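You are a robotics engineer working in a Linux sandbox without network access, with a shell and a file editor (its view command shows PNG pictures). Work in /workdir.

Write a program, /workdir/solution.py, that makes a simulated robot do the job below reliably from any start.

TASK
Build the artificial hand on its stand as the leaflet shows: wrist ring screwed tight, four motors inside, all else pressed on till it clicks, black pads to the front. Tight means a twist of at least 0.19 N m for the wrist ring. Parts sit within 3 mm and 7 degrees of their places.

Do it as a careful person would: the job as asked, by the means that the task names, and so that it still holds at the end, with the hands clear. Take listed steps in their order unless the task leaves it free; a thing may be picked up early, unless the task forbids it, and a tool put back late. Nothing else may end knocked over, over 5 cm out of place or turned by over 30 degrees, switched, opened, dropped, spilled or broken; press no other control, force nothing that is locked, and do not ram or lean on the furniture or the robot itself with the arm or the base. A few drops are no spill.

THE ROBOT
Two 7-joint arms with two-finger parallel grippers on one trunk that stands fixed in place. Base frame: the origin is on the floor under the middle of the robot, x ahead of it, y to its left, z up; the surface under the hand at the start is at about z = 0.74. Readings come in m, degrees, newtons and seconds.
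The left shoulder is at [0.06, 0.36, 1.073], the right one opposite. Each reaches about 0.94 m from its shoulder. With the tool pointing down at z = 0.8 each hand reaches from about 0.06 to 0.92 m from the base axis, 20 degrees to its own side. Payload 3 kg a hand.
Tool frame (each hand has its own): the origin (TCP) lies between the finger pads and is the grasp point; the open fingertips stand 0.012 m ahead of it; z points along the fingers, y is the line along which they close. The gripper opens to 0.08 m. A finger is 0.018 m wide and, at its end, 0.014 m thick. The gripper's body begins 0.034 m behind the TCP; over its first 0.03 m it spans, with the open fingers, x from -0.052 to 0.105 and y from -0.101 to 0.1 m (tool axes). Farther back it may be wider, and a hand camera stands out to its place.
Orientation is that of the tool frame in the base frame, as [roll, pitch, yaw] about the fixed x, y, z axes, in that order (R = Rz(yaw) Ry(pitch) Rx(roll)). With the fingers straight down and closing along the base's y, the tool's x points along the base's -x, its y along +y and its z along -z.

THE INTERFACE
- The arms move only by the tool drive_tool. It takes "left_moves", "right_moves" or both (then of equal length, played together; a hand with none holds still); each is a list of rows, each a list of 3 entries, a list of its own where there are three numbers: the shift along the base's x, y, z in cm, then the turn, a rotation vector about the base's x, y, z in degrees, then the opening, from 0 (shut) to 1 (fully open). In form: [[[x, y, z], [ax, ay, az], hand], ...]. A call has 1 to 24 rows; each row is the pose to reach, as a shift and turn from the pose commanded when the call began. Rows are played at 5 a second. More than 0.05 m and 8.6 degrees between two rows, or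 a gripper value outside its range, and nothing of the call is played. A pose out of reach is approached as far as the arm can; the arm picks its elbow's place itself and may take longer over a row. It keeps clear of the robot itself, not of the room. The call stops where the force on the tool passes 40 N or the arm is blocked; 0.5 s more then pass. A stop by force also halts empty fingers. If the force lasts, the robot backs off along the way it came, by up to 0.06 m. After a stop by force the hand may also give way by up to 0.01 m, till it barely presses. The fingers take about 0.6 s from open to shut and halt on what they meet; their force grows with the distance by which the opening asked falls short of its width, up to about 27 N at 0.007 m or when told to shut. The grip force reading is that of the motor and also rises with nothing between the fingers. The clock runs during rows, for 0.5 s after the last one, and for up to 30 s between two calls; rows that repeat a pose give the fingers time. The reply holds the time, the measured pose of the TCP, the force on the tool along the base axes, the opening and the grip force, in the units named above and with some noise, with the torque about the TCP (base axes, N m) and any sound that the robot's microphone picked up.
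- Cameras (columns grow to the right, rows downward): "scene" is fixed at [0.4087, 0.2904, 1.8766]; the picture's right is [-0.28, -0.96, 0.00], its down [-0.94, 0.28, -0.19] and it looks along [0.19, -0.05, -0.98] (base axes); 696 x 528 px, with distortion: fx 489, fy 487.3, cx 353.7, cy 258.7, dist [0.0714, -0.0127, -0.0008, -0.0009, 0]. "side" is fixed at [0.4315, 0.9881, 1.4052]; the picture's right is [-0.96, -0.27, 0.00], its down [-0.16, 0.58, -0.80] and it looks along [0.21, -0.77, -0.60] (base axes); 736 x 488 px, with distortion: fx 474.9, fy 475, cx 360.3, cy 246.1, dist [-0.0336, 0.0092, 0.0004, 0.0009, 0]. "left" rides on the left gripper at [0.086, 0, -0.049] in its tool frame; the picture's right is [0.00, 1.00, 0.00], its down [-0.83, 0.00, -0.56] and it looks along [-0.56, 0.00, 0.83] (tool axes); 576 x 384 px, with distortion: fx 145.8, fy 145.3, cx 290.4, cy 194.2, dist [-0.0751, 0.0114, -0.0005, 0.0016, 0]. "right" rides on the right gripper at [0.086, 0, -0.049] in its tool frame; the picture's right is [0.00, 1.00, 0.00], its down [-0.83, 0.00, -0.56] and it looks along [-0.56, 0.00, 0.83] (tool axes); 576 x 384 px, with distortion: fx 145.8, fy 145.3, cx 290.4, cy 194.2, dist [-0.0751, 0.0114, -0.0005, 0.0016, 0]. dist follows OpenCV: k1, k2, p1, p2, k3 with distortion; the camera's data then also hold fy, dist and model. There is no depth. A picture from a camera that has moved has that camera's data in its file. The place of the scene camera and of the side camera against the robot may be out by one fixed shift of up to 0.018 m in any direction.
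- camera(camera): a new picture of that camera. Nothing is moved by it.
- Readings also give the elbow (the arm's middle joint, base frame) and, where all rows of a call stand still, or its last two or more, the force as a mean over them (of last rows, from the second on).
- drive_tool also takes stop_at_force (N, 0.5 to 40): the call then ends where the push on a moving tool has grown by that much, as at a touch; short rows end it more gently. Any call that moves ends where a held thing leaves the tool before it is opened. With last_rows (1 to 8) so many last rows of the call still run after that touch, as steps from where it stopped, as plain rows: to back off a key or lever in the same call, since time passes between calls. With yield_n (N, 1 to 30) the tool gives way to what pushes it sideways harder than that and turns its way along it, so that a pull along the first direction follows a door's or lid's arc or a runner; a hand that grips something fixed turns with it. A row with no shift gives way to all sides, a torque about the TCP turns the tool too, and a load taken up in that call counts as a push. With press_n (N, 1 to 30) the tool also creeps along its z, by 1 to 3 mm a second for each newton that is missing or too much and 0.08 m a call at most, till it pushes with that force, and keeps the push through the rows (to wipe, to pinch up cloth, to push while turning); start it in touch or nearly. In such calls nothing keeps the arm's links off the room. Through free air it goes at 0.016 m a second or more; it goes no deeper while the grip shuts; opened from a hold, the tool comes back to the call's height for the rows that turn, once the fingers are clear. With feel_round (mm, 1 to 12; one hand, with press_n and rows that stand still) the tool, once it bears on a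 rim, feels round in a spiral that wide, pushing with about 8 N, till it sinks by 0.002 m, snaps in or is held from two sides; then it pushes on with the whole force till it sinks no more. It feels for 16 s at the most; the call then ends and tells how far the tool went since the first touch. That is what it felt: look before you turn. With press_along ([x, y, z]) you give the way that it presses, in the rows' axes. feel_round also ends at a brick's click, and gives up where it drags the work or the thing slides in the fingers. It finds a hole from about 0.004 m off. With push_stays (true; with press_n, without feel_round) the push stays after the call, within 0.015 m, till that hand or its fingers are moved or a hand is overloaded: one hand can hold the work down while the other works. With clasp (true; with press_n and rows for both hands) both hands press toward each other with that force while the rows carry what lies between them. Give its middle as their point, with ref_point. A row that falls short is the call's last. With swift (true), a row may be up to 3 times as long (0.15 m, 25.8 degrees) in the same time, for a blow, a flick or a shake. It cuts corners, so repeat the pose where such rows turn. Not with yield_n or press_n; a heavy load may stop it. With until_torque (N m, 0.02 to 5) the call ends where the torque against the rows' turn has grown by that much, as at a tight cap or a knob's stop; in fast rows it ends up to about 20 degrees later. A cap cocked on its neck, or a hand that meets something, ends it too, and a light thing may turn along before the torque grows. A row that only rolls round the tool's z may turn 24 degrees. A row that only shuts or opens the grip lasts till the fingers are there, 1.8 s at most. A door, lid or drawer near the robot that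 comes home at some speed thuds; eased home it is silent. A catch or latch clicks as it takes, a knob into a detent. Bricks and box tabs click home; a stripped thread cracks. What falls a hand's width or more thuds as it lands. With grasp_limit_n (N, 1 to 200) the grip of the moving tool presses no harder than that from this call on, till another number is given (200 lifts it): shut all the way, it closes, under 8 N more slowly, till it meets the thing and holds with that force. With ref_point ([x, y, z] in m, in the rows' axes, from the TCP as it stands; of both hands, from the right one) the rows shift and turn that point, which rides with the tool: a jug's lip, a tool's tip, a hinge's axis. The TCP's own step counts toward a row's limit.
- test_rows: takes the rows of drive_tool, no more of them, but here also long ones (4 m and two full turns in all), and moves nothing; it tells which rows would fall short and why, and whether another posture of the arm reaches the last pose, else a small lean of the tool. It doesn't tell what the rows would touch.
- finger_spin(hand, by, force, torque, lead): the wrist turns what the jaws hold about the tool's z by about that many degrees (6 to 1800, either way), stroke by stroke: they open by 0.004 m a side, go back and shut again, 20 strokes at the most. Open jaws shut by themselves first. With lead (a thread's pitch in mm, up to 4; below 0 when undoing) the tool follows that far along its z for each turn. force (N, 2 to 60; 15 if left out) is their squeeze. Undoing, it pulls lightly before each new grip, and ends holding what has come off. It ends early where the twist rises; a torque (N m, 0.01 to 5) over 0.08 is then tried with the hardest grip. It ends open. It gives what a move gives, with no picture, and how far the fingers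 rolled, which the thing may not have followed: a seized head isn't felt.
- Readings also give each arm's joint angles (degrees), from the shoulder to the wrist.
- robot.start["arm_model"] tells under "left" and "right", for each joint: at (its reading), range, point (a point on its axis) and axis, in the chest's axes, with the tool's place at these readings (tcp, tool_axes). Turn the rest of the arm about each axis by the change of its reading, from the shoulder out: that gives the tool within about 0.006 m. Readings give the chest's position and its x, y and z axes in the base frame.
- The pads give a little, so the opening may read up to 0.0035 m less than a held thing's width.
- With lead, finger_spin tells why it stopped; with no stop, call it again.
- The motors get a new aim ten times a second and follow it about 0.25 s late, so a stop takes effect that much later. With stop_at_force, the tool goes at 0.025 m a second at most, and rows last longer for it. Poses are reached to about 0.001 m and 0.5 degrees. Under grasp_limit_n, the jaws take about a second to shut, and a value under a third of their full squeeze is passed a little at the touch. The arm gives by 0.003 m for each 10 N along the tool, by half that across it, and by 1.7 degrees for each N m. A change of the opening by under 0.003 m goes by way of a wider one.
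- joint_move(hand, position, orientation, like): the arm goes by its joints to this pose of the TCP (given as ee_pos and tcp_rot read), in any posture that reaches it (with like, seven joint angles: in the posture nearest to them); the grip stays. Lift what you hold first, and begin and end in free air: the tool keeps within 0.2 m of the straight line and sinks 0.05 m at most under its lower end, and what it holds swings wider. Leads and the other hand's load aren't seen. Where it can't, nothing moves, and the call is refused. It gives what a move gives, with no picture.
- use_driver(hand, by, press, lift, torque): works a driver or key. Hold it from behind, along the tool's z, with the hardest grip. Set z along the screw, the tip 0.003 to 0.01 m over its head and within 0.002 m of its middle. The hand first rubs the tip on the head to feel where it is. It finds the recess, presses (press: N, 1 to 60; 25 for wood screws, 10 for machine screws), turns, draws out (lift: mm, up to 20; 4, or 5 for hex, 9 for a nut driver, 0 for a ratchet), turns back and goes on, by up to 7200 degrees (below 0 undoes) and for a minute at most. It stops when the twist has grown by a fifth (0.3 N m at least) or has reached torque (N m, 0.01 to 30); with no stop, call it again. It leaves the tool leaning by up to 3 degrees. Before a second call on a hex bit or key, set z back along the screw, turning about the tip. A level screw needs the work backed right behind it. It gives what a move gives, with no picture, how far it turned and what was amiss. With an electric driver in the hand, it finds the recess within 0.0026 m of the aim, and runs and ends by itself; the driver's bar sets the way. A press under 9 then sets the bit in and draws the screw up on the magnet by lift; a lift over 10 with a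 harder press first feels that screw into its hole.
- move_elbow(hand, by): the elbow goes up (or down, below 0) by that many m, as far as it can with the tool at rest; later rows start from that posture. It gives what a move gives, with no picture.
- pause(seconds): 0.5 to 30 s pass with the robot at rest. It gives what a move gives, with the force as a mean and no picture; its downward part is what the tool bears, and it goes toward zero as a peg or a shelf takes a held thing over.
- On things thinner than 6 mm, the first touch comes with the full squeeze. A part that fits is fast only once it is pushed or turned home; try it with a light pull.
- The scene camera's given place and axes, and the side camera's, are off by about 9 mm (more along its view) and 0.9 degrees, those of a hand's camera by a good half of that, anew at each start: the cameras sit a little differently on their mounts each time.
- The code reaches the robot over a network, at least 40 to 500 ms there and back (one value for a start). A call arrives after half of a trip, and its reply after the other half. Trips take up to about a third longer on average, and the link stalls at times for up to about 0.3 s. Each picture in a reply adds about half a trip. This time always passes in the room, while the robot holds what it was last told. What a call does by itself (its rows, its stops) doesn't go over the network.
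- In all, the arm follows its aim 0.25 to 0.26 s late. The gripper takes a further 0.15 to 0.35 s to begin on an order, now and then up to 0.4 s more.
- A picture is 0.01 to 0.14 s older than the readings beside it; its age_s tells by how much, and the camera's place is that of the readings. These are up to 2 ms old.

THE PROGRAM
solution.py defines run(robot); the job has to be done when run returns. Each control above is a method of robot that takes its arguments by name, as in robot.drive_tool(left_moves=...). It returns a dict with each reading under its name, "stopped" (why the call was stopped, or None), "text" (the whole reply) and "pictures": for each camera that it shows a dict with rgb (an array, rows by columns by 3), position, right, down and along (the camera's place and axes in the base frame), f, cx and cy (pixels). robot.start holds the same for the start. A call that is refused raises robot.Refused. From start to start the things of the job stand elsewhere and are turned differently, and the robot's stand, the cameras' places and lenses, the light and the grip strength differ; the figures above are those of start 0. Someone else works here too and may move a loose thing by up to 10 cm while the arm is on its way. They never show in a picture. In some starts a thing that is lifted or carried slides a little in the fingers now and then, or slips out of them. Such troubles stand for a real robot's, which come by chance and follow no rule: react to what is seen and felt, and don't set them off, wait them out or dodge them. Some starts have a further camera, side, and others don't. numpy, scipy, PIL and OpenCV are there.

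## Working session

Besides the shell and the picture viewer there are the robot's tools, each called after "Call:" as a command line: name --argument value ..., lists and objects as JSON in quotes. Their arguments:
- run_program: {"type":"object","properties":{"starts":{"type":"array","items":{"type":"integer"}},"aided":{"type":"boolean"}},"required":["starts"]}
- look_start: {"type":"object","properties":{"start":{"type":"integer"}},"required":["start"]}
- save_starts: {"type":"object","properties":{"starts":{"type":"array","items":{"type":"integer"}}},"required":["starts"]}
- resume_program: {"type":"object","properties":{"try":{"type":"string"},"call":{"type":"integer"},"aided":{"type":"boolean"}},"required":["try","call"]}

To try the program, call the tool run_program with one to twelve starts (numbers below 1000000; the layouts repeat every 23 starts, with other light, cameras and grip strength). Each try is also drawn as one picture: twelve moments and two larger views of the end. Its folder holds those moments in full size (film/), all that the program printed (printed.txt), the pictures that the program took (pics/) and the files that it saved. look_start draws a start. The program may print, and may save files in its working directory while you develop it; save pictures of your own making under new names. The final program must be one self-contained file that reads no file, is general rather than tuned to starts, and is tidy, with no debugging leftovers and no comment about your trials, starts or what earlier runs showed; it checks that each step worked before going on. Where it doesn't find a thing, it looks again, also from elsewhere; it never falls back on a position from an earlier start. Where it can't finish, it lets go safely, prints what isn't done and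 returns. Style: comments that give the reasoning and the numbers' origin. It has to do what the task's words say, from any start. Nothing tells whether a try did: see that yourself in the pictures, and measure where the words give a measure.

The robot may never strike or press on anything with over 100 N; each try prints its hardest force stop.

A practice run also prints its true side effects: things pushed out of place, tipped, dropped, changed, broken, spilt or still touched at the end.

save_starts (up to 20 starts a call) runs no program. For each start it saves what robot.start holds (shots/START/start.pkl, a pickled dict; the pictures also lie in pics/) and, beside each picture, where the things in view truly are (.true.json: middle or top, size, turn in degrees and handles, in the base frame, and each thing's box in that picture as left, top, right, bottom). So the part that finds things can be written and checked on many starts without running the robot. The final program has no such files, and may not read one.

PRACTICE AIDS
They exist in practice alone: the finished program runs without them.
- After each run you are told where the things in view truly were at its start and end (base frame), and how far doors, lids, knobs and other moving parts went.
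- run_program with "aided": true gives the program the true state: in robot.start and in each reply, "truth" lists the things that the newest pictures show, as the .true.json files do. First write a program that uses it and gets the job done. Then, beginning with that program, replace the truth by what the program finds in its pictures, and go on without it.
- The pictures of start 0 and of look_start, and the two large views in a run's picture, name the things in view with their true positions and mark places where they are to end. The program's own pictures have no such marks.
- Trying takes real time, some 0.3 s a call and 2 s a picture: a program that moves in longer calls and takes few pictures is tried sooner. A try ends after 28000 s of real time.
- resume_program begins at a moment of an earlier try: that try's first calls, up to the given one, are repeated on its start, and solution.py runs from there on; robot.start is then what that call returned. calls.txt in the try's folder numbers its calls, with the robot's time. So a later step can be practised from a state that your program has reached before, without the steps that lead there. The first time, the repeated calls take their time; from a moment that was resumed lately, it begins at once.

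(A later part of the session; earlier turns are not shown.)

```bash
cd /workdir; cat src/00_head* src/10_geometry* src/20_arm*
```

```text
"""Builds the artificial hand on its stand, in the order of the leaflet.

Lengths are in metres and angles in degrees, but shapes are written in millimetres.
"""
import functools
import itertools

import cv2
import numpy as np
from scipy import ndimage
from scipy.optimize import least_squares
from scipy.spatial import ConvexHull
from scipy.spatial.transform import Rotation

TABLE = 0.74  # height of the table top, from the robot's description
MM = 1e-3
# ------------------------------------------------------------------------------------------
# Frames. A pose is a 4 x 4 matrix; most helpers also take stacks of them.
# ------------------------------------------------------------------------------------------

def rotation(vector):
    """Rotation matrices of rotation vectors given in radians."""
    vector = np.array(vector, float)
    return Rotation.from_rotvec(vector.reshape(-1, 3)).as_matrix().reshape(vector.shape + (3,))


def rotation_vector(matrix):
    matrix = np.array(matrix, float)
    return Rotation.from_matrix(matrix.reshape(-1, 3, 3)).as_rotvec().reshape(matrix.shape[:-1])


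def frame(turn=np.eye(3), place=(0, 0, 0)):
    turn, place = np.asarray(turn, float), np.asarray(place, float)
    pose = np.zeros(np.broadcast_shapes(turn.shape[:-2], place.shape[:-1]) + (4, 4))
    pose[..., :3, :3], pose[..., :3, 3], pose[..., 3, 3] = turn, place, 1
    return pose


def about(axis, degrees):
    """Pose that turns about the axis 'x', 'y' or 'z'."""
    return frame(rotation(np.radians(degrees)[..., None] * np.eye(3)['xyz'.index(axis)]))


def shift(x, y, z):
    return frame(place=(x, y, z))


def offset(x, y, z):
    """Pose that shifts by millimetres."""
    return shift(x * MM, y * MM, z * MM)


def nudge(step):
    """Pose of a small step: a shift and a rotation vector."""
    return frame(rotation(step[3:]), step[:3])


def inverse(pose):
    return np.linalg.inv(pose)


def carry(pose, points):
    """Points given in a frame, seen from outside it."""
    return points @ np.swapaxes(pose[..., :3, :3], -1, -2) + pose[..., None, :3, 3]


def unit(vectors):
    return vectors / np.maximum(np.linalg.norm(vectors, axis=-1, keepdims=True), 1e-12)


def square_up(matrix):
    """The rotation nearest to a matrix of rounded axes."""
    u, _, vt = np.linalg.svd(matrix)
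    return u @ vt


def wrap(degrees):
    return (degrees + 180) % 360 - 180


def angle_between(a, b):
    return np.degrees(np.linalg.norm(rotation_vector(np.swapaxes(a, -1, -2)[..., :3, :3] @ b[..., :3, :3]), axis=-1))


def distance(a, b):
    return np.linalg.norm(a[..., :3, 3] - b[..., :3, 3], axis=-1)


def raised(pose, height):
    return shift(0, 0, height) @ pose


DOWN = about('y', 180)  # fingers straight down, closing along the base's y


def tool_pose(place, heading, tilt=0):
    """Tool pointing down; its camera looks towards `heading`, and `tilt` leans the fingers that way."""
    return shift(*place) @ about('z', heading) @ about('y', -tilt) @ DOWN


def lean_and_heading(pose):
    """Splits a tool's orientation into its lean from straight down (a rotation vector) and its heading."""
    z = pose[..., :3, 2]
    axis = np.stack([z[..., 1], -z[..., 0], 0 * z[..., 0]], -1)
    lean = unit(axis) * np.arccos(np.clip(-z[..., 2:], -1, 1))
    upright = rotation(-lean) @ pose[..., :3, :3]
    return lean, np.degrees(np.arctan2(-upright[..., 1, 0], -upright[..., 0, 0]))


def blend(a, b, turn=None, step=0.04, count=1):
    """Tool poses from a (left out) to b, near enough to each other to be rows of a move.

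    The heading changes by `turn`, which may be the long way round; else by the least amount.
    """
    (lean_a, heading_a), (lean_b, heading_b) = lean_and_heading(a), lean_and_heading(b)
    if turn is None:
        turn = wrap(heading_b - heading_a)
    angle = np.hypot(turn, np.degrees(np.linalg.norm(lean_b - lean_a)))
    count = max(count, int(np.ceil(max(distance(a, b) / step, angle / 7.5))))  # rows may turn 8.6 degrees
    t = np.arange(1, count + 1)[:, None] / count
    poses = frame(rotation(lean_a + t * (lean_b - lean_a))) @ about('z', heading_a + t[:, 0] * turn) @ DOWN
    poses[:, :3, 3] = a[:3, 3] + t * (b - a)[:3, 3]
    return poses
# ------------------------------------------------------------------------------------------
# The arms
# ------------------------------------------------------------------------------------------

WIDEST = 0.08  # opening of the gripper


class Trouble(Exception):
    """A step didn't go as meant. The job looks again and tries once more."""


class Link:
    """Passes calls to the robot and keeps the newest readings, and the last sound."""

    def __init__(self, robot):
        self.robot = robot
        self.readings = robot.start
        self.sound = None

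    def call(self, name, **arguments):
        try:
            reply = getattr(self.robot, name)(**arguments)
        except self.robot.Refused as refusal:
            raise Trouble(f'{name} was refused: {refusal}')
        if 'left_ee_pos' in reply:
            self.readings = reply
        self.sound = reply.get('heard') or self.sound
        return reply


class Arm:
    """One arm: its readings, its kinematics and its moves."""

    def __init__(self, link, side):
        self.link, self.side = link, side
        start = link.robot.start
        model = start['arm_model'][side]
        chest = frame(square_up(np.array(start['chest axes']).T), start['chest position'])
        self.zero = np.radians(model['at'])
        self.limits = np.radians(model['range'])
        self.points = carry(chest, np.array(model['point']))
        self.axes = unit(np.array(model['axis']) @ chest[:3, :3].T)
        self.tool = chest @ frame(square_up(np.array(model['tool_axes']).T), model['tcp'])
        self.shoulder = self.points[0]
        self.opening = WIDEST  # what the fingers were last told

    def read(self, name):
        return self.link.readings[f'{self.side}_{name}']

    @property
    def pose(self):
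        return frame(Rotation.from_euler('xyz', self.read('tcp_rot'), degrees=True).as_matrix(), self.read('ee_pos'))

    @property
    def joints(self):
        return np.radians(self.read('joint angles'))

    @property
    def width(self):
        return self.read('width')

    @property
    def push(self):
        """The force with which the hand bears down."""
        return self.link.readings.get(f'{self.side}_mean force', self.read('ft_force'))[2]

    def chain(self, joints):
        """For each row of joint angles: the tool's pose, and a point and the axis of every joint."""
        pose, points, axes = frame(place=np.zeros((len(joints), 3))), [], []
        for i in range(7):
            points.append(carry(pose, self.points[i:i + 1])[:, 0])
            axes.append(pose[:, :3, :3] @ self.axes[i])
            turn = rotation((joints[:, i] - self.zero[i])[:, None] * self.axes[i])
            pose = pose @ frame(turn, self.points[i] - turn @ self.points[i])
        return pose @ self.tool, np.stack(points, 1), np.stack(axes, 1)

    def stretch(self, goals):
        """Distance from the shoulder to the wrist, which is 0.719 m with the elbow at its stop.

        By the arm model the wrist lies 0.207 m behind the TCP and 0.088 m off the tool's axis.
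        """
        span = goals[..., :3, 3] - 0.207 * goals[..., :3, 2] - self.shoulder
        along = (span * goals[..., :3, 2]).sum(-1)
        return np.hypot(along, np.sqrt(np.maximum((span ** 2).sum(-1) - along ** 2, 0)) - 0.088)

    def solve(self, goals, tolerance=1 * MM):
        """Joint angles for tool poses, with the elbow up, and which of the poses they reach."""
        def bearing(poses):
            span = poses[..., :3, 3] - 0.2 * poses[..., :3, 2] - self.shoulder
            return np.arctan2(span[..., 1], span[..., 0])

        def twist(poses):
            return np.radians(lean_and_heading(poses)[1]) - bearing(poses)

        joints = np.tile(self.zero, (len(goals), 1))
        joints[:, 0] += np.sign(self.axes[0, 2]) * (bearing(goals) - bearing(self.tool))
        joints[:, [2, 4]] = 0
        roll = self.zero[6] + np.sign(self.axes[6, 2]) * (twist(goals) - twist(self.tool))
        middle = self.limits[6].mean()
        joints[:, 6] = middle + np.radians(wrap(np.degrees(roll - middle)))
        free = np.array([1, 1, 0, 1, 1, 1, 1])  # the third joint would swing the elbow aside
        margin = np.radians([5, 3, 5, 5, 10, 10, 12])  # the arm's own choice of posture differs a little
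        for _ in range(25):
            pose, points, axes = self.chain(joints)
            turn = rotation_vector(goals[:, :3, :3] @ np.swapaxes(pose[:, :3, :3], 1, 2))
            error = np.concatenate([(goals - pose)[:, :3, 3], 0.3 * turn], 1)
            rates = np.concatenate([np.cross(axes, pose[:, None, :3, 3] - points), 0.3 * axes], 2) * free[:, None]
            step = (rates @ np.linalg.solve(np.swapaxes(rates, 1, 2) @ rates + 1e-4 * np.eye(6), error[..., None]))[..., 0]
            step /= np.maximum(1, np.abs(step).max(1, keepdims=True) / 0.35)
            joints = np.clip(joints + step, self.limits[:, 0] + margin, self.limits[:, 1] - margin)
        return joints, np.linalg.norm(error, axis=1) < tolerance

    def turn_to(self, goal):
        """The change of heading that leads to a pose without winding the last joint past its stop."""
        turn = wrap(lean_and_heading(goal)[1] - lean_and_heading(self.pose)[1])
        roll = np.sign(self.axes[6, 2]) * np.degrees(self.solve(goal[None])[0][0, 6] - self.joints[6])
        return turn + 360 * round((roll - turn) / 360)

    def rows(self, poses):
        """Rows counted from the measured pose, which takes out the arm's steady error of about 1 mm."""
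        now = self.pose
        turns = np.degrees(rotation_vector(poses[:, :3, :3] @ now[:3, :3].T))
        return [[(100 * (pose - now)[:3, 3]).tolist(), turn.tolist(), self.opening / WIDEST]
                for pose, turn in zip(poses, turns)]

    def play(self, poses, settle=0, **options):
        """Goes through the poses and rests `settle` rows at the last. Returns the last reply."""
        poses = np.concatenate([poses] + [poses[-1:]] * settle)
        for part in np.array_split(poses, -(-len(poses) // 22)):  # 22 rows turn less than 180 degrees
            reply = self.link.call('drive_tool', **{f'{self.side}_moves': self.rows(part)}, **options)
            if reply['stopped'] or any('out of reach' in key for key in reply):
                break
        return reply

    def go(self, goal, step=0.04, settle=0, **options):
        return self.play(blend(self.pose, goal, step=step), settle, **options)

    def stay(self, count=1, **options):
        rows = [[[0, 0, 0], [0, 0, 0], self.opening / WIDEST]] * count
        return self.link.call('drive_tool', **{f'{self.side}_moves': rows}, **options)

    def set_fingers(self, opening):
        self.opening = min(opening, WIDEST)
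        return self.stay()
```

```bash
cd /workdir; cat src/30_shapes* src/45_kinds*
```

```text
# ------------------------------------------------------------------------------------------
# Shapes. A thing is a set of convex pieces, each of one material.
# ------------------------------------------------------------------------------------------

def rect(z, half_x, half_y, radius=0, x=0, y=0):
    """Corners of a level rectangle, rounded by `radius`."""
    arc = np.radians([0, 45, 90]) if radius else [0]
    return [(x + a * (half_x - radius + radius * np.cos(t)), y + b * (half_y - radius + radius * np.sin(t)), z)
            for a in (-1, 1) for b in (-1, 1) for t in arc]


def block(z0, z1, half_x, half_y, radius=0, x=0, y=0):
    return rect(z0, half_x, half_y, radius, x, y) + rect(z1, half_x, half_y, radius, x, y)


def circle(z, radius, x=0, sides=20):
    radius *= 1 + (np.pi / sides) ** 2 / 3  # so that the polygon is as wide as the circle on average
    return [(x + radius * np.cos(t), radius * np.sin(t), z) for t in np.arange(sides) * 2 * np.pi / sides]


def rod(z0, z1, radius, x=0, sides=20):
    return circle(z0, radius, x, sides) + circle(z1, radius, x, sides)


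def peg(z0, z1, x=0, y=0, half_x=3.3, half_y=4.4):
    return 'steel', block(z0, z1 - 0.8, half_x, half_y, 0, x, y) + rect(z1, half_x - 0.8, half_y - 0.8, 0, x, y)


class Shape:
    """Convex pieces, given as (material, corners in mm)."""

    def __init__(self, pieces):
        self.materials = np.array([material for material, _ in pieces] + ['none'])
        self.pieces = [np.array(corners, float) * MM for _, corners in pieces]
        self.hulls = [ConvexHull(corners) for corners in self.pieces]
        self.first_plane, planes, edges, edge_planes, edge_piece = [], [], [], [], []
        for k, hull in enumerate(self.hulls):
            rounded = np.round(hull.equations * [1e3, 1e3, 1e3, 1e5])
            _, kept, face = np.unique(rounded, axis=0, return_index=True, return_inverse=True)
            face = face.ravel() + len(planes)
            for f, (triangle, neighbours) in enumerate(zip(hull.simplices, hull.neighbors)):
                for corner, other in enumerate(neighbours):
                    if other > f and face[f] != face[other]:
                        edges.append(hull.points[np.delete(triangle, corner)])
                        edge_planes.append((face[f], face[other]))
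                        edge_piece.append(k)
            self.first_plane.append(len(planes))
            planes.extend(hull.equations[kept])
        self.planes, self.edges = np.array(planes), np.array(edges)
        self.edge_planes, self.edge_piece = np.array(edge_planes), np.array(edge_piece)
        self.corners = np.vstack(self.pieces)
        self.middle = (self.corners.min(0) + self.corners.max(0)) / 2
        self.radius = np.linalg.norm(self.corners - self.middle, axis=1).max()

    def cast(self, origin, rays):
        """The piece that each ray meets first (-1: none), and after how many of its lengths."""
        rate = (rays @ self.planes[:, :3].T).astype(np.float32)
        rate[rate == 0] = 1e-12
        t = -(self.planes[:, :3] @ origin + self.planes[:, 3]).astype(np.float32) / rate
        enter = np.maximum.reduceat(np.where(rate < 0, t, -np.inf), self.first_plane, 1)
        leave = np.minimum.reduceat(np.where(rate > 0, t, np.inf), self.first_plane, 1)
        enter = np.where((enter < leave) & (enter > 0), enter, np.inf)
        t = enter.min(1)
        return np.where(np.isfinite(t), enter.argmin(1), -1), t

    def depth_inside(self, points):
        """How deep each point lies in the shape; below 0 outside."""
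        return -np.maximum.reduceat(points @ self.planes[:, :3].T + self.planes[:, 3], self.first_plane, 1).min(1)

    def outline(self, eye, step):
        """Points, `step` apart, where one material ends as seen from `eye`.

        Also gives the outward direction at each, and the materials inside and outside.
        """
        facing = self.planes[:, :3] @ eye + self.planes[:, 3] > 0
        edge = np.flatnonzero(facing[self.edge_planes[:, 0]] != facing[self.edge_planes[:, 1]])
        a, b = self.edges[edge, 0], self.edges[edge, 1]
        across = np.cross(b - a, a - eye)
        length = np.linalg.norm(across, axis=1) / np.linalg.norm(a - eye, axis=1)
        ends = np.cumsum(length)
        at = np.arange(step / 2, ends[-1], step)
        i = np.searchsorted(ends, at)
        points = b[i] - ((ends[i] - at) / length[i])[:, None] * (b - a)[i]
        outward, edge = unit(across[i]), edge[i]
        outward *= np.sign((outward * self.planes[self.edge_planes[edge], :3].sum(1)).sum(1))[:, None]
        inner, _ = self.cast(eye, points - 0.3 * MM * outward - eye)
        outer, t = self.cast(eye, points + 0.4 * MM * outward - eye)
        seen = (inner == self.edge_piece[edge]) & (self.materials[inner] != self.materials[outer])
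        seen &= t > 1 - 4 * MM / np.linalg.norm(points - eye, axis=1)
        return points[seen], outward[seen], self.materials[inner[seen]], self.materials[outer[seen]]

    def wire(self, spacing):
        """Points along the edges, at most `spacing` apart."""
        points = np.vstack([np.linspace(a, b, 2 + int(np.linalg.norm(b - a) / spacing)) for a, b in self.edges])
        return points[np.unique(np.round(points / MM), axis=0, return_index=True)[1]]

    def skin(self, spacing):
        """Points spread evenly over the outside, one for each `spacing` squared: places, normals, materials."""
        triangles = np.vstack([hull.points[hull.simplices] for hull in self.hulls])
        normals = np.vstack([hull.equations[:, :3] for hull in self.hulls])
        materials = np.repeat(self.materials[:-1], [len(hull.simplices) for hull in self.hulls])
        sides = triangles[:, 1:] - triangles[:, :1]
        ends = np.cumsum(np.linalg.norm(np.cross(sides[:, 0], sides[:, 1]), axis=1) / 2)
        i = np.searchsorted(ends, np.arange(spacing ** 2 / 2, ends[-1], spacing ** 2))
        weights = np.arange(len(i))[:, None] * [0.7548777, 0.5698403] % 1  # a sequence that fills a square evenly
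        weights = np.where(weights.sum(1, keepdims=True) > 1, 1 - weights, weights)
        points = triangles[i, 0] + (weights[..., None] * sides[i]).sum(1)
        outside = self.depth_inside(points + 0.02 * MM * normals[i]) < 0
        return points[outside], normals[i][outside], materials[i][outside]


# The sizes were measured by fitting these outlines to close pictures of each part. A part's own
# frame has its origin under the foot, z up and the black pad towards -y; the thumb is on the +x side.
PITCH = 21  # between the fingers, and between the motors
ROW = (np.arange(4) - 1.5) * PITCH
KNUCKLES = (19.8, 23.8, 26.8, 23.8)  # tops of the bar's four blocks

LABEL = ('black', block(11, 12.3, 21.5, 5.5, y=-44.2))  # the word FRONT on the stand's plate
STAND = Shape([
    ('steel', rod(0, 11, 59.5, sides=40) + circle(12, 58.5, sides=40)),
    ('steel', rod(12, 36, 19)), ('steel', rod(36, 51, 14.2)), peg(51, 74, half_x=9, half_y=6), LABEL])
RING = Shape([('blue', rod(0, 20, 22, sides=24)), ('any', rod(-0.05, 20.05, 15, sides=24))])
PALM = Shape([
    ('white', rect(0, 24.6, 13.9, 4) + rect(33.7, 42.8, 16, 4) + rect(69, 43.6, 15.4, 4)
     + rect(72.4, 43.4, 14.6, 4) + rect(74.8, 41, 12.2, 2)),
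    ('black', rect(17.4, 18, 3, y=-15.2) + rect(37.4, 32, 3, y=-15.2) + rect(65.3, 33.7, 3, y=-15.2)),
    ('dark', block(33, 55, 19.7, 11.15, y=24.15)), ('black', block(54, 55.05, 16.9, 7, y=25.5)),  # battery pocket
    ('white', block(25.3, 31, 19.55, 12, 3, 49.55, -3.1) + rect(32.5, 18, 10.5, 2, 49.55, -3.1)
     + rect(5, 2, 10, 0, 29, -3.1)), peg(32.5, 42.4, 58.4, -3.1)]  # the thumb's ledge
    + [('black', rod(73.8, 74.85, 6.2, x, 12)) for x in ROW])
MOTOR = Shape([('mirror', rod(0, 22.5, 6, sides=16)), ('gold', rod(22.5, 33, 6, sides=16) + circle(34, 5, sides=16))])
BAR = Shape([
    ('dark', rect(0, 41.8, 12.8, 1.5) + block(2.1, 16.5, 43.9, 14.9, 3) + rect(18.6, 41.8, 12.8, 1.5)),
    ('black', block(3.1, 15, 38.8, 2.35, y=-15.25))]
    + [('dark', block(17.6, top, 9.2, 10, x=x)) for x, top in zip(ROW, KNUCKLES)]
    + [peg(top, top + 9.9, x) for x, top in zip(ROW, KNUCKLES)])
BATTERY = Shape([('orange', block(0, 45, 16, 6.2)), ('black', block(22, 37, 13, 6.4))])
THUMB_LINK = Shape([
    ('yellow', rect(0, 8.8, 8.8, 1.5) + block(1.5, 11, 10.3, 10.3, 2.5)),
    ('yellow', rect(11, 10.3, 10.3, 2.5) + rect(32, 10.2, 10.3, 2.5, 11) + rect(33.5, 8.7, 8.8, 1.5, 11)),
    peg(33.5, 43.8, 12), ('black', rect(13.9, 7.1, 1.5, 0, 1.3, -9.9) + rect(27.6, 7.1, 1.5, 0, 9.4, -9.9))])
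THUMB_TIP = Shape([
    ('yellow', block(0, 9, 10, 10, 2)),
    ('yellow', rect(9, 10, 10, 2) + rect(23.7, 10, 9.75, 2, y=-1.25) + rect(31.2, 10, 9.7, 2, y=-4.5)
     + rect(34.2, 9.5, 5.9, 2, y=-7.6) + rect(35.8, 8, 2.4, 1, y=-8.4)),
    ('black', rect(14.3, 7, 1.5, y=-10.6) + rect(32.1, 7, 1.5, y=-12.8))])
LINK = Shape([
    ('white', rect(0, 7.5, 7.5, 1.5) + block(1.5, 37, 9, 9, 2.5) + rect(40, 7.5, 7.5, 1.5)),
    peg(40, 50), ('black', block(14, 34, 6, 1.8, y=-8.8))])
TIP = Shape([
    ('white', block(0, 10.7, 8.7, 8.5, 2)),
    ('white', rect(10.7, 8.7, 8.5, 2) + rect(26.3, 8.7, 8.5, 2, y=-1.2) + rect(33.5, 8.6, 7.7, 2, y=-3.9)
     + rect(40.8, 6.8, 6.6, 2, y=-6.4) + rect(43.6, 4.3, 3.2, 1, y=-8)),
    ('black', rect(14.3, 5.3, 1.5, y=-8.9) + rect(40.3, 5.3, 1.5, y=-13.2))])


def finger_pieces(opening):
    """Both fingers in the tool frame: they reach 12 mm past the TCP and widen towards the gripper's body."""
    pieces = []
    for side in (-1, 1):
        inner = opening / MM / 2
        pieces += [('robot', block(-9, 12, 9, 7, y=side * (inner + 7))),
                   ('robot', rect(-9, 9.5, 7, y=side * (inner + 9)) + block(-34, -20, 10.5, 8, y=side * (inner + 20)))]
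    return pieces


# The rest of the hand in the tool frame, measured with the other hand's camera.
HAND_PIECES = [
    ('robot', rect(-34, 19, 101, 10) + rect(-95, 31, 101, 15) + rect(-105, 31, 80, 15)),  # body
    ('robot', block(-82, -45, 11, 16, x=-41)),  # plug
    ('robot', rod(-175, -105, 46, sides=16)), ('robot', block(-160, -115, 25, 30, 10, y=-62))]  # wrist
CAMERA_PIECES = [('robot', rect(-48, 3, 14, x=94) + rect(-68, 18, 14, x=93) + rect(-84, 3, 14, x=90)),
                 ('robot', block(-100, -84, 3, 10, x=32) + block(-80, -64, 3, 10, x=80))]

FINGERS = Shape(finger_pieces(2 * MM)).wire(5 * MM)
BODY = np.vstack([Shape(HAND_PIECES[:2] + CAMERA_PIECES).wire(8 * MM), Shape(HAND_PIECES[2:]).wire(20 * MM),
                  [(x * MM, y * MM, -34 * MM) for x in (-2, 6, 14, 22) for y in range(-96, 97, 8)]])  # and its face


def finger_points(openings):
    """Points of both fingers, for one opening or for many."""
    return FINGERS + (np.asarray(openings)[..., None, None] / 2 - MM) * np.sign(FINGERS * [0, 1, 0])
# ------------------------------------------------------------------------------------------
# The kinds of parts
# ------------------------------------------------------------------------------------------

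def resting_poses(shape):
    """The ways in which a shape can rest on a level plane with its middle over the origin, upright first."""
    centre = shape.skin(3 * MM)[0].mean(0)
    faces = ConvexHull(shape.corners).equations
    heights = -(faces[:, :3] @ centre + faces[:, 3])
    downs = [np.array([0, 0, -1.])]
    for face, height in sorted(zip(faces, heights), key=lambda pair: pair[1]):
        # Steady is a face on which a tilt of 16 degrees to any side leaves the centre higher.
        tilts = rotation(np.radians(16) * unit(np.cross(face[:3], np.array(list(itertools.product((-1.1, 0, 1), repeat=3))))))
        steady = ((shape.corners - centre) @ (tilts @ face[:3]).T).max(0).min() > height - 1e-5
        if steady and max(face[:3] @ down for down in downs) < np.cos(np.radians(25)):
            downs.append(face[:3])
    poses = []
    for down in downs:
        axis = np.cross(down, [0, 0, -1]) + [1e-9, 0, 0]
        pose = frame(rotation(unit(axis) * np.arccos(np.clip(-down[2], -1, 1)))) @ shift(*-shape.middle)
        poses.append(raised(pose, -carry(pose, shape.corners)[:, 2].min()))
    return np.array(poses)


class Grips:
    """The ways to hold a part: tool poses in its frame, the widths between the pads, and what each costs.

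    A hold gives a point between two opposite faces, how the closing line lies, and the width in mm.
    The hand may come from any side round that line, and take the point more or less deep.
    """

    def __init__(self, shape, holds):
        pad = np.array([(x, 0, z) for x in range(-8, 9, 2) for z in np.arange(-8.5, 12, 2)]) * MM
        approaches = np.array([about('y', angle) @ about('z', flip) @ DOWN @ offset(0, 0, -depth)
                               for angle in (-5, 5, *range(0, 360, 10)) for flip in (0, 180) for depth in range(0, 16, 3)])
        skin, rows = np.vstack([shape.skin(shape.radius / 9)[0], shape.corners]), []
        centre_of_mass = shape.pieces[0].mean(0)
        for centre, closing, width in holds:
            hand = Shape(finger_pieces((width + 2) * MM) + [('robot', block(-90, -31, 22, 101, x=10))])
            for pose in offset(*centre) @ closing @ approaches:
                sides = [shape.depth_inside(carry(pose, pad + [0, side * (width / 2 - 1.5) * MM, 0])) > 0 for side in (-1, 1)]
                contact = (sides[0] & sides[1]).mean()
                points = carry(inverse(pose), skin)
                if contact > 0.08 and hand.depth_inside(points).max() < 0:
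                    passed = points[(np.abs(points[:, 0]) < 11 * MM) & (points[:, 2] < 13 * MM), 1]
                    # Off the part's axis its weight, or the pressing, would turn it between the pads.
                    lever = np.linalg.norm((pose[:3, 3] - centre_of_mass)[:2])
                    rows.append((pose, width * MM, max(width * MM, 2 * np.abs(passed).max()),
                                 0.4 / contact + (lever / (15 * MM)) ** 2))
        self.poses, self.widths, self.spans, self.costs = map(np.array, zip(*rows))


STEEPEST = 60  # the tool's lean from straight down, beyond which the wrist comes near the table


class Kind:
    """`twins` are the turns that leave a part looking, and fitting, the same."""

    def __init__(self, name, shape, holds=(), count=1, twins=np.eye(4)[None], rests=None):
        self.name, self.shape, self.holds, self.count, self.twins = name, shape, holds, count, twins
        self.rests = resting_poses(shape) if rests is None else rests
        self.spacing = np.clip(shape.radius / 7, 2.5 * MM, 7 * MM)
        self.skin = shape.skin(self.spacing)
        self.colour = shape.materials[1 if shape.materials[0] == 'mirror' else 0]

    def grips(self):
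        return Grips(self.shape, self.holds)

    def landings(self):
        """The poses in which the part may be set down, the best first, and how many more turns each needs to stand.

        Where the hand can't tip it all the way, it is let go leaning, and drops onto its foot.
        """
        leans = np.array([12, -12, 24, -24])
        poses = np.concatenate([self.rests, about('x', leans) @ self.rests[0], about('y', leans) @ self.rests[0]])
        poses[:, 2, 3] -= carry(poses, self.shape.corners)[..., 2].min(1)
        turns = np.r_[0, np.full(len(self.rests) - 1, 9), np.tile(np.abs(leans) / 30, 2)]
        tools = poses[:, None] @ self.grips.poses
        usable = (tools[..., 2, :3] @ np.vstack([finger_points(0.05), BODY]).T).min(-1) + tools[..., 2, 3] > 3 * MM
        usable &= tools[..., 2, 2] < -np.cos(np.radians(STEEPEST + 1))
        linked = (usable[:, None] & usable).any(-1)
        for _ in self.rests:
            turns = np.minimum(turns, np.where(linked, turns + 1, 9).min(1))
        return [(poses[k], turns[k]) for k in np.argsort(turns, kind='stable')]


def round_rests(shape):
    """A round part stands, lies or stands on its head."""
    poses = about('x', np.array([0, 90, 180])) @ shift(*-shape.middle)
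    return np.array([raised(pose, -carry(pose, shape.corners)[:, 2].min()) for pose in poses])


ANY_TURN = about('z', np.arange(0, 360, 15))
FRONT, SIDES, ENDS = np.eye(4), about('z', 90), about('x', 90)  # closing along the part's y, x or z
KINDS = {kind.name: kind for kind in (
    Kind('stand', STAND, rests=np.eye(4)[None]),
    Kind('palm', PALM, [((x, -1.4, 60), FRONT, 33.6) for x in (-25, 0, 25)]
         + [((0, 26, 44), SIDES, 39.4), ((0, 0, 37.4), ENDS, 74.8)]),
    Kind('knuckle bar', BAR, [((x, -1.35, 9.5), FRONT, 32.5) for x in (-21, 0, 21)]),
    Kind('wrist ring', RING, [((0, 0, 9.5), SIDES, 44)], twins=ANY_TURN, rests=round_rests(RING)[:2]),
    Kind('battery', BATTERY, [((0, y, z), SIDES, 32) for y, z in ((0, 22), (0, 38), (-3, 38), (3, 38))]
         + [((0, 0, 32), FRONT, 12.8)],
         twins=about('z', np.array([0, 180]))),
    Kind('thumb link', THUMB_LINK, [((5, -0.55, 20), FRONT, 21.7), ((9, -0.55, 27), FRONT, 21.7),
                                    ((12, 0, 39), FRONT, 8.8), ((5.5, 0, 21.5), about('y', 27.6) @ SIDES, 18.2)]),
    Kind('thumb tip', THUMB_TIP, [((0, -2, 21), about('x', 5), 22.4), ((0, -0.5, 19), SIDES, 20.2)]),
    Kind('motor', MOTOR, [((0, 0, z), SIDES, 12) for z in (10, 30)], 4, ANY_TURN, round_rests(MOTOR)),
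    Kind('finger link', LINK, [((0, -0.8, 27), FRONT, 19.6), ((0, 0, 27), SIDES, 18)], 4),
    Kind('fingertip', TIP, [((0, -2.4, 25), about('x', 9), 19), ((0, -1.5, 24), SIDES, 17.7)], 4))}


class Thing:
    """A part, or the stand. `views` are the pictures that show it where it is now."""

    def __init__(self, kind, pose, views=()):
        self.kind, self.shape, self.pose, self.views = kind, kind.shape, pose, list(views)
        self.built = False
        self.doubtful = False
        self.cleared = None  # the pose in which it was found to be out of the building's way
        self.failures = []  # arms and tool poses with which fetching it went wrong

    @property
    def middle(self):
        return carry(self.pose, self.shape.middle[None])[0]

    @property
    def upright(self):
        return self.pose[2, 2] > np.cos(np.radians(10))

    @property
    def foot(self):
        return carry(self.pose, self.shape.corners)[:, 2].min()

    @property
    def top(self):
        return carry(self.pose, self.shape.corners)[:, 2].max()


class Step:
    """A part's place in the palm's frame, and how far it goes in or on, both in mm."""

    def __init__(self, name, place, depth):
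        self.kind, self.place, self.depth = KINDS[name], offset(*place), depth * MM


PALM_ON_STAND = offset(0, 0, 56)  # on the post, 36 mm high, and the tight ring


def leaflet_steps(row):
    """The leaflet's order. It leaves the order within four like parts free; `row` gives that."""
    return ([Step('wrist ring', (0, 0, -20), 38), Step('palm', (0, 0, 0), 18)]
            + [Step('motor', (ROW[k], 0, 53), 22) for k in row]
            + [Step('knuckle bar', (0, 0, 75), 12), Step('battery', (0, 26, 37.5), 18),
               Step('thumb link', (58.4, -3.1, 32.5), 10), Step('thumb tip', (70.4, -3.1, 66), 10)]
            + [Step('finger link', (ROW[k], 0, 75 + KNUCKLES[k]), 10) for k in row]
            + [Step('fingertip', (ROW[k], 0, 115 + KNUCKLES[k]), 10) for k in row])
```

```bash
cd /workdir; cat src/40_views*
```

```text
# ------------------------------------------------------------------------------------------
# Pictures of the hand cameras, and the fit of a shape's outline to their edges
# ------------------------------------------------------------------------------------------

class Camera:
    """The camera on one hand. `error` is how it truly sits on its mount, found from its own pictures."""

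    def __init__(self, arm):
        self.arm = arm
        picture = arm.link.robot.start['pictures'][arm.side]
        self.size = np.array(picture['rgb'].shape[1::-1])
        self.matrix = np.array([[picture['f'], 0, picture['cx']], [0, picture['fy'], picture['cy']], [0, 0, 1]])
        self.distortion = np.array(picture['dist'], float)
        self.error = np.eye(4)
        self.mounts = []
        self.table_colour = None
        self.hand_depths = {}
        columns, rows = np.meshgrid(*map(np.arange, self.size))
        self.rays = self.directions(np.stack([columns, rows], -1)).astype(np.float32)

    def directions(self, pixels):
        flat = cv2.undistortPointsIter(pixels.reshape(-1, 1, 2).astype(float), self.matrix, self.distortion,
                                       None, None, (cv2.TERM_CRITERIA_COUNT, 20, 0))[:, 0]
        return unit(np.c_[flat, np.ones(len(flat))]).reshape(pixels.shape[:-1] + (3,))

    def project(self, points):
        """Pixels of points in the camera's frame. Points behind it land far outside the picture."""
        depth = np.maximum(points[..., 2], 1 * MM)
        x, y = points[..., 0] / depth, points[..., 1] / depth
        k1, k2, p1, p2, k3 = self.distortion.tolist()
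        (fx, _, cx), (_, fy, cy), _ = self.matrix.tolist()
        r2 = np.minimum(x * x + y * y, 25)
        scale = 1 + r2 * (k1 + r2 * (k2 + r2 * k3))
        return np.stack([fx * (x * scale + 2 * p1 * x * y + p2 * (r2 + 2 * x * x)) + cx,
                         fy * (y * scale + 2 * p2 * x * y + p1 * (r2 + 2 * y * y)) + cy], -1)

    @property
    def mount(self):
        """The camera's stated pose in the tool frame, averaged over the rounded readings."""
        mean = np.mean(self.mounts, 0)
        return frame(square_up(mean[:3, :3]), mean[:3, 3])

    def hand_depth(self, width):
        """For each pixel, the distance to the hand itself; endless where the view is free."""
        key = round(width / MM)
        if key not in self.hand_depths:
            hand, pose = Shape(finger_pieces(key * MM) + HAND_PIECES[:1]), self.mount @ self.error
            rays = self.rays[::2, ::2] @ pose[:3, :3].T
            depth = hand.cast(pose[:3, 3], rays.reshape(-1, 3))[1].reshape(rays.shape[:2])
            depth = ndimage.minimum_filter(depth, 5)  # a margin for the blur and the model's roughness
            self.hand_depths[key] = cv2.resize(depth, tuple(self.size), interpolation=cv2.INTER_NEAREST)
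        return self.hand_depths[key]

    def shoot(self):
        picture = self.arm.link.call('camera', camera=self.arm.side)['pictures'][self.arm.side]
        view = View(self, picture)
        self.mounts.append(inverse(self.arm.pose) @ view.stated)
        return view


class View:
    def __init__(self, camera, picture):
        self.camera, self.rgb, self.width = camera, picture['rgb'], camera.arm.width
        axes = np.array([picture['right'], picture['down'], picture['along']]).T
        self.stated = frame(square_up(axes), picture['position'])

    @property
    def pose(self):
        return self.stated @ self.camera.error

    @property
    def tool(self):
        return self.stated @ inverse(self.camera.mount)

    def locate(self, points, depth=None):
        """Where points of the base frame show: flat pixel index, distance, and whether they are in sight."""
        pose = self.pose.astype(np.float32)
        local = (points.astype(np.float32) - pose[:3, 3]) @ pose[:3, :3]
        pixels = np.rint(self.camera.project(local)).astype(int)
        column, row = pixels[..., 0], pixels[..., 1]
        width, height = self.camera.size
        inside = (column > 2) & (row > 2) & (column < width - 3) & (row < height - 3)
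        index = np.where(inside, row * width + column, 0)
        span = np.sqrt((local * local).sum(-1))
        if depth is None:
            depth = self.camera.hand_depth(self.width)
        return index, span, inside & (span < depth.ravel()[index] + 3 * MM)


def edge_offsets(view, pixels, normals, reach, inner, outer):
    """Looks across each outline point for the nearest strong edge: its offset in pixels and a weight."""
    steps = np.arange(-reach - 1, reach + 1.01, 0.5)
    profile = 0
    for aside in (-0.6, 0.6):
        at = (pixels + aside * normals[:, ::-1] * [1, -1])[:, None] + steps[:, None] * normals[:, None]
        profile = profile + cv2.remap(view.rgb, *at.astype(np.float32).transpose(2, 0, 1), cv2.INTER_CUBIC) / 2
    change, steps = profile[:, 2:] - profile[:, :-2], steps[1:-1]
    light = change.mean(-1)
    hue = np.linalg.norm(change - light[..., None], axis=-1)
    # Next to a black piece only an edge that is dark on that side counts.
    light = np.where((inner == 'black')[:, None], np.maximum(light, 0), light)
    light = np.where((outer == 'black')[:, None], np.minimum(light, 0), light)
    strength = np.hypot(light, 2 * hue)
    peak = (strength[:, 1:-1] >= strength[:, :-2]) & (strength[:, 1:-1] > strength[:, 2:])
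    merit = peak * np.sqrt(strength[:, 1:-1]) * np.exp(-0.5 * (steps[1:-1] / (0.7 * reach)) ** 2)
    k, i = merit.argmax(1) + 1, np.arange(len(pixels))
    before, top, after = strength[i, k - 1], strength[i, k], strength[i, k + 1]
    offsets = steps[k] + np.clip(0.25 * (before - after) / np.minimum(before - 2 * top + after, -1e-6), -0.5, 0.5)
    return offsets, peak.any(1) * top ** 2 / (top ** 2 + 10 ** 2)  # the grain is a few grey levels


def measure_outline(shape, pose, view, reach, others=()):
    """Compares the outline of a shape with a picture. `others` are things that may hide it.

    Gives the outline points (base frame), how fast their offsets change as they move, the
    offsets in pixels and their weights.
    """
    camera, eye = view.camera, view.pose[:3, 3]
    own_eye = carry(inverse(pose), eye[None])[0]
    step = 2 * np.linalg.norm(own_eye - shape.middle) / camera.matrix[0, 0]
    points, outward, inner, outer = shape.outline(own_eye, max(step, shape.radius / 25))
    sunk = (inner == 'mirror') & (points[:, 2] < 11 * MM)  # a motor's foot may be hidden in a rack
    points, outward = carry(pose, points), outward @ pose[:3, :3].T
    seen = view.locate(points)[2] & ~sunk
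    sight = unit(carry(pose, shape.middle[None])[0] - eye)
    for other in others:
        if np.linalg.norm(np.cross(other.middle - eye, sight)) < shape.radius + other.shape.radius:
            back = inverse(other.pose)
            origin = carry(back, eye[None])[0]
            seen &= other.shape.cast(origin, carry(back, points) - origin)[1] > 0.99
    if not seen.any():
        return np.zeros((0, 3)), np.zeros((0, 3)), np.zeros(0), np.zeros(0)
    points, outward = points[seen], outward[seen]
    probes = camera.project(carry(inverse(view.pose), points[:, None] + 1e-5 * np.eye(4, 3)))
    pixels, rates = probes[:, 3], (probes[:, :3] - probes[:, 3:]) / 1e-5
    along = (np.cross(outward, points - eye)[..., None] * rates).sum(1)
    normals = unit(along[:, ::-1] * [1, -1])
    rates = (rates * normals[:, None]).sum(2)
    sign = np.sign((rates * outward).sum(1))[:, None]
    return (points, sign * rates) + edge_offsets(view, pixels, sign * normals, reach, inner[seen], outer[seen])


def trust(offsets, weights, reach):
    """Weights that let stray edges count little and no single picture count too much."""
    weights = weights / (1 + (offsets / (reach / 3)) ** 2)
    return weights * min(1, 60 / max(weights.sum(), 1e-9))


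def moved_about(pose, centre, step):
    """A pose after a small step, given in the base's axes and turning about `centre`."""
    return shift(*centre) @ nudge(step) @ shift(*-centre) @ pose


def fit_outline(shape, pose, views, others=(), spread=(10, 10, 10, 10, 10, 20), reaches=(4, 3, 2, 2, 1.5), axes=np.eye(3)):
    """Moves a shape until its outline lies on the edges of the pictures.

    `spread` tells how far it may be off along and about `axes`, in mm and degrees. Returns the
    pose, and the share of the outline that has an edge within a pixel.
    """
    basis = np.kron(np.eye(2), axes) * np.r_[np.array(spread[:3]) * MM, np.radians(spread[3:])]
    gone, support = np.zeros(6), 0
    for reach in reaches:
        centre = carry(pose, shape.middle[None])[0]
        normal, right, near = np.eye(6), -gone, []
        for view in views:
            points, rates, offsets, weights = measure_outline(shape, pose, view, reach, others)
            rows = np.c_[rates, np.cross(points - centre, rates)] @ basis
            near.extend((np.abs(offsets) < 1) * weights)
            weights = trust(offsets, weights, reach)
            normal, right = normal + rows.T @ (weights[:, None] * rows), right + rows.T @ (weights * offsets)
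        step = np.linalg.solve(normal, right)
        pose, gone, support = moved_about(pose, centre, basis @ step), gone + step, np.sum(near) / (len(near) + 5)
    return pose, support


def match_features(views):
    """Rays that meet the same feature in two pictures: the numbers of both views, and both rays in their cameras."""
    sift, features = cv2.SIFT_create(contrastThreshold=0.02, enable_precise_upscale=True), {}
    for k, view in enumerate(views):
        free = ndimage.binary_erosion(np.isinf(view.camera.hand_depth(view.width)), iterations=10)
        marks, codes = sift.detectAndCompute(cv2.cvtColor(view.rgb, cv2.COLOR_RGB2GRAY), free.astype(np.uint8))
        small = [n for n, mark in enumerate(marks) if mark.size < 8]  # large blobs shift with the perspective
        if len(small) > 5:
            features[k] = view.camera.directions(np.array([marks[n].pt for n in small])), codes[small]
    numbers, rays = [], []
    for i, j in itertools.combinations(features, 2):
        if 0.02 < distance(views[i].pose, views[j].pose) < 0.45:
            for best, second in cv2.BFMatcher().knnMatch(features[i][1], features[j][1], k=2):
                if best.distance < 0.7 * second.distance:
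                    numbers.append((i, j))
                    rays.append((features[i][0][best.queryIdx], features[j][0][best.trainIdx]))
    if len(numbers) < 100:
        raise Trouble('the pictures have too little in common to calibrate the cameras')
    return np.array(numbers), np.array(rays)


def meet_rays(views, numbers, rays):
    """For pairs of rays: by how many pixels they miss each other, where they come closest, and if that is well defined."""
    poses = np.array([view.pose for view in views])[numbers]
    (o1, o2), (d1, d2) = poses[..., :3, 3].swapaxes(0, 1), (poses[..., :3, :3] @ rays[..., None])[..., 0].swapaxes(0, 1)
    n1, n2, across = np.cross(o2 - o1, d1), np.cross(o2 - o1, d2), np.cross(d1, d2)
    gaps = views[0].camera.matrix[0, 0] * (n1 * d2).sum(1) / np.sqrt((n1 ** 2).sum(1) + (n2 ** 2).sum(1))
    sine = np.maximum(np.linalg.norm(across, axis=1), 1e-6)
    spans = np.array([(n2 * across).sum(1), (n1 * across).sum(1)]) / sine ** 2
    return gaps, o1 + spans[0, :, None] * d1, (sine > 0.1) & (spans.min(0) > 0.06)


MOUNT_SPREAD = np.r_[[5 * MM] * 3, np.radians([0.5] * 3)]  # of a hand camera, from the robot's description


def calibrate_on_features(cameras, views):
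    """Finds how the cameras sit on their mounts, so that matched rays meet. Returns where they meet."""
    numbers, rays = match_features(views)
    gaps, _, defined = meet_rays(views, numbers, rays)
    likely = defined & (np.abs(gaps) < 12)  # a mount three spreads off shifts a near feature that far
    numbers, rays = numbers[likely], rays[likely]

    def misses(steps):
        for camera, step in zip(cameras, steps.reshape(-1, 6)):
            camera.error = nudge(step * MOUNT_SPREAD)
        return np.r_[meet_rays(views, numbers, rays)[0], 0.1 * steps]

    def descend(steps):
        for tolerance in (1.5, 0.6, 0.25):  # pixels
            result = least_squares(misses, steps, loss='cauchy', f_scale=tolerance, max_nfev=15)
            steps = result.x
        return result

    # Half of the matches are wrong, so the search can get stuck: it starts from several guesses.
    guesses = np.random.default_rng(0).normal(size=(3, 6 * len(cameras)))
    misses(min(map(descend, np.r_[0 * guesses[:1], guesses, -guesses]), key=lambda result: result.cost).x)
    for camera in cameras:
        camera.hand_depths.clear()
    gaps, points, _ = meet_rays(views, numbers, rays)
    return points[np.abs(gaps) < 0.6]


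def calibrate_on_things(cameras, things):
    """Refines the cameras' mounts together with the poses of things, from the outlines in their pictures."""
    size = 6 * len(cameras)
    # What stands on the table keeps its height, which fixes the cameras' height too. In a rack, motors stand 2 mm higher.
    grounded = [thing.foot < TABLE + 4 * MM and thing.kind.name != 'motor' for thing in things]
    spreads = [[0.01, 0.01, 1e-5 if fixed else 0.01, 1e-5, 1e-5, 0.3] for fixed in grounded]
    for thing, fixed in zip(things, grounded):
        thing.pose = raised(thing.pose, (TABLE - thing.foot) * fixed)
    for reach in (2.5, 2, 1.5, 1.5):
        prior = np.r_[np.tile(MOUNT_SPREAD, len(cameras)), np.ravel(spreads)]
        normal, right = np.diag(prior ** -2), np.zeros(len(prior))
        for k, thing in enumerate(things):
            for view in thing.views:
                others = [other for other in things if other is not thing]
                points, rates, offsets, weights = measure_outline(thing.shape, thing.pose, view, reach, others)
                axes, eye = view.pose[:3, :3], view.pose[:3, 3]
                rows = np.c_[-rates @ axes, -np.cross(points - eye, rates) @ axes, rates, np.cross(points - thing.middle, rates)]
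                index = np.r_[6 * cameras.index(view.camera) + np.arange(6), size + 6 * k + np.arange(6)]
                weights = trust(offsets, weights, reach)
                normal[np.ix_(index, index)] += rows.T @ (weights[:, None] * rows)
                right[index] += rows.T @ (weights * offsets)
        steps = np.linalg.solve(normal, right).reshape(-1, 6)
        for camera, step in zip(cameras, steps):
            camera.error = camera.error @ nudge(step)
        for thing, step in zip(things, steps[len(cameras):]):
            thing.pose = moved_about(thing.pose, thing.middle, step)
```

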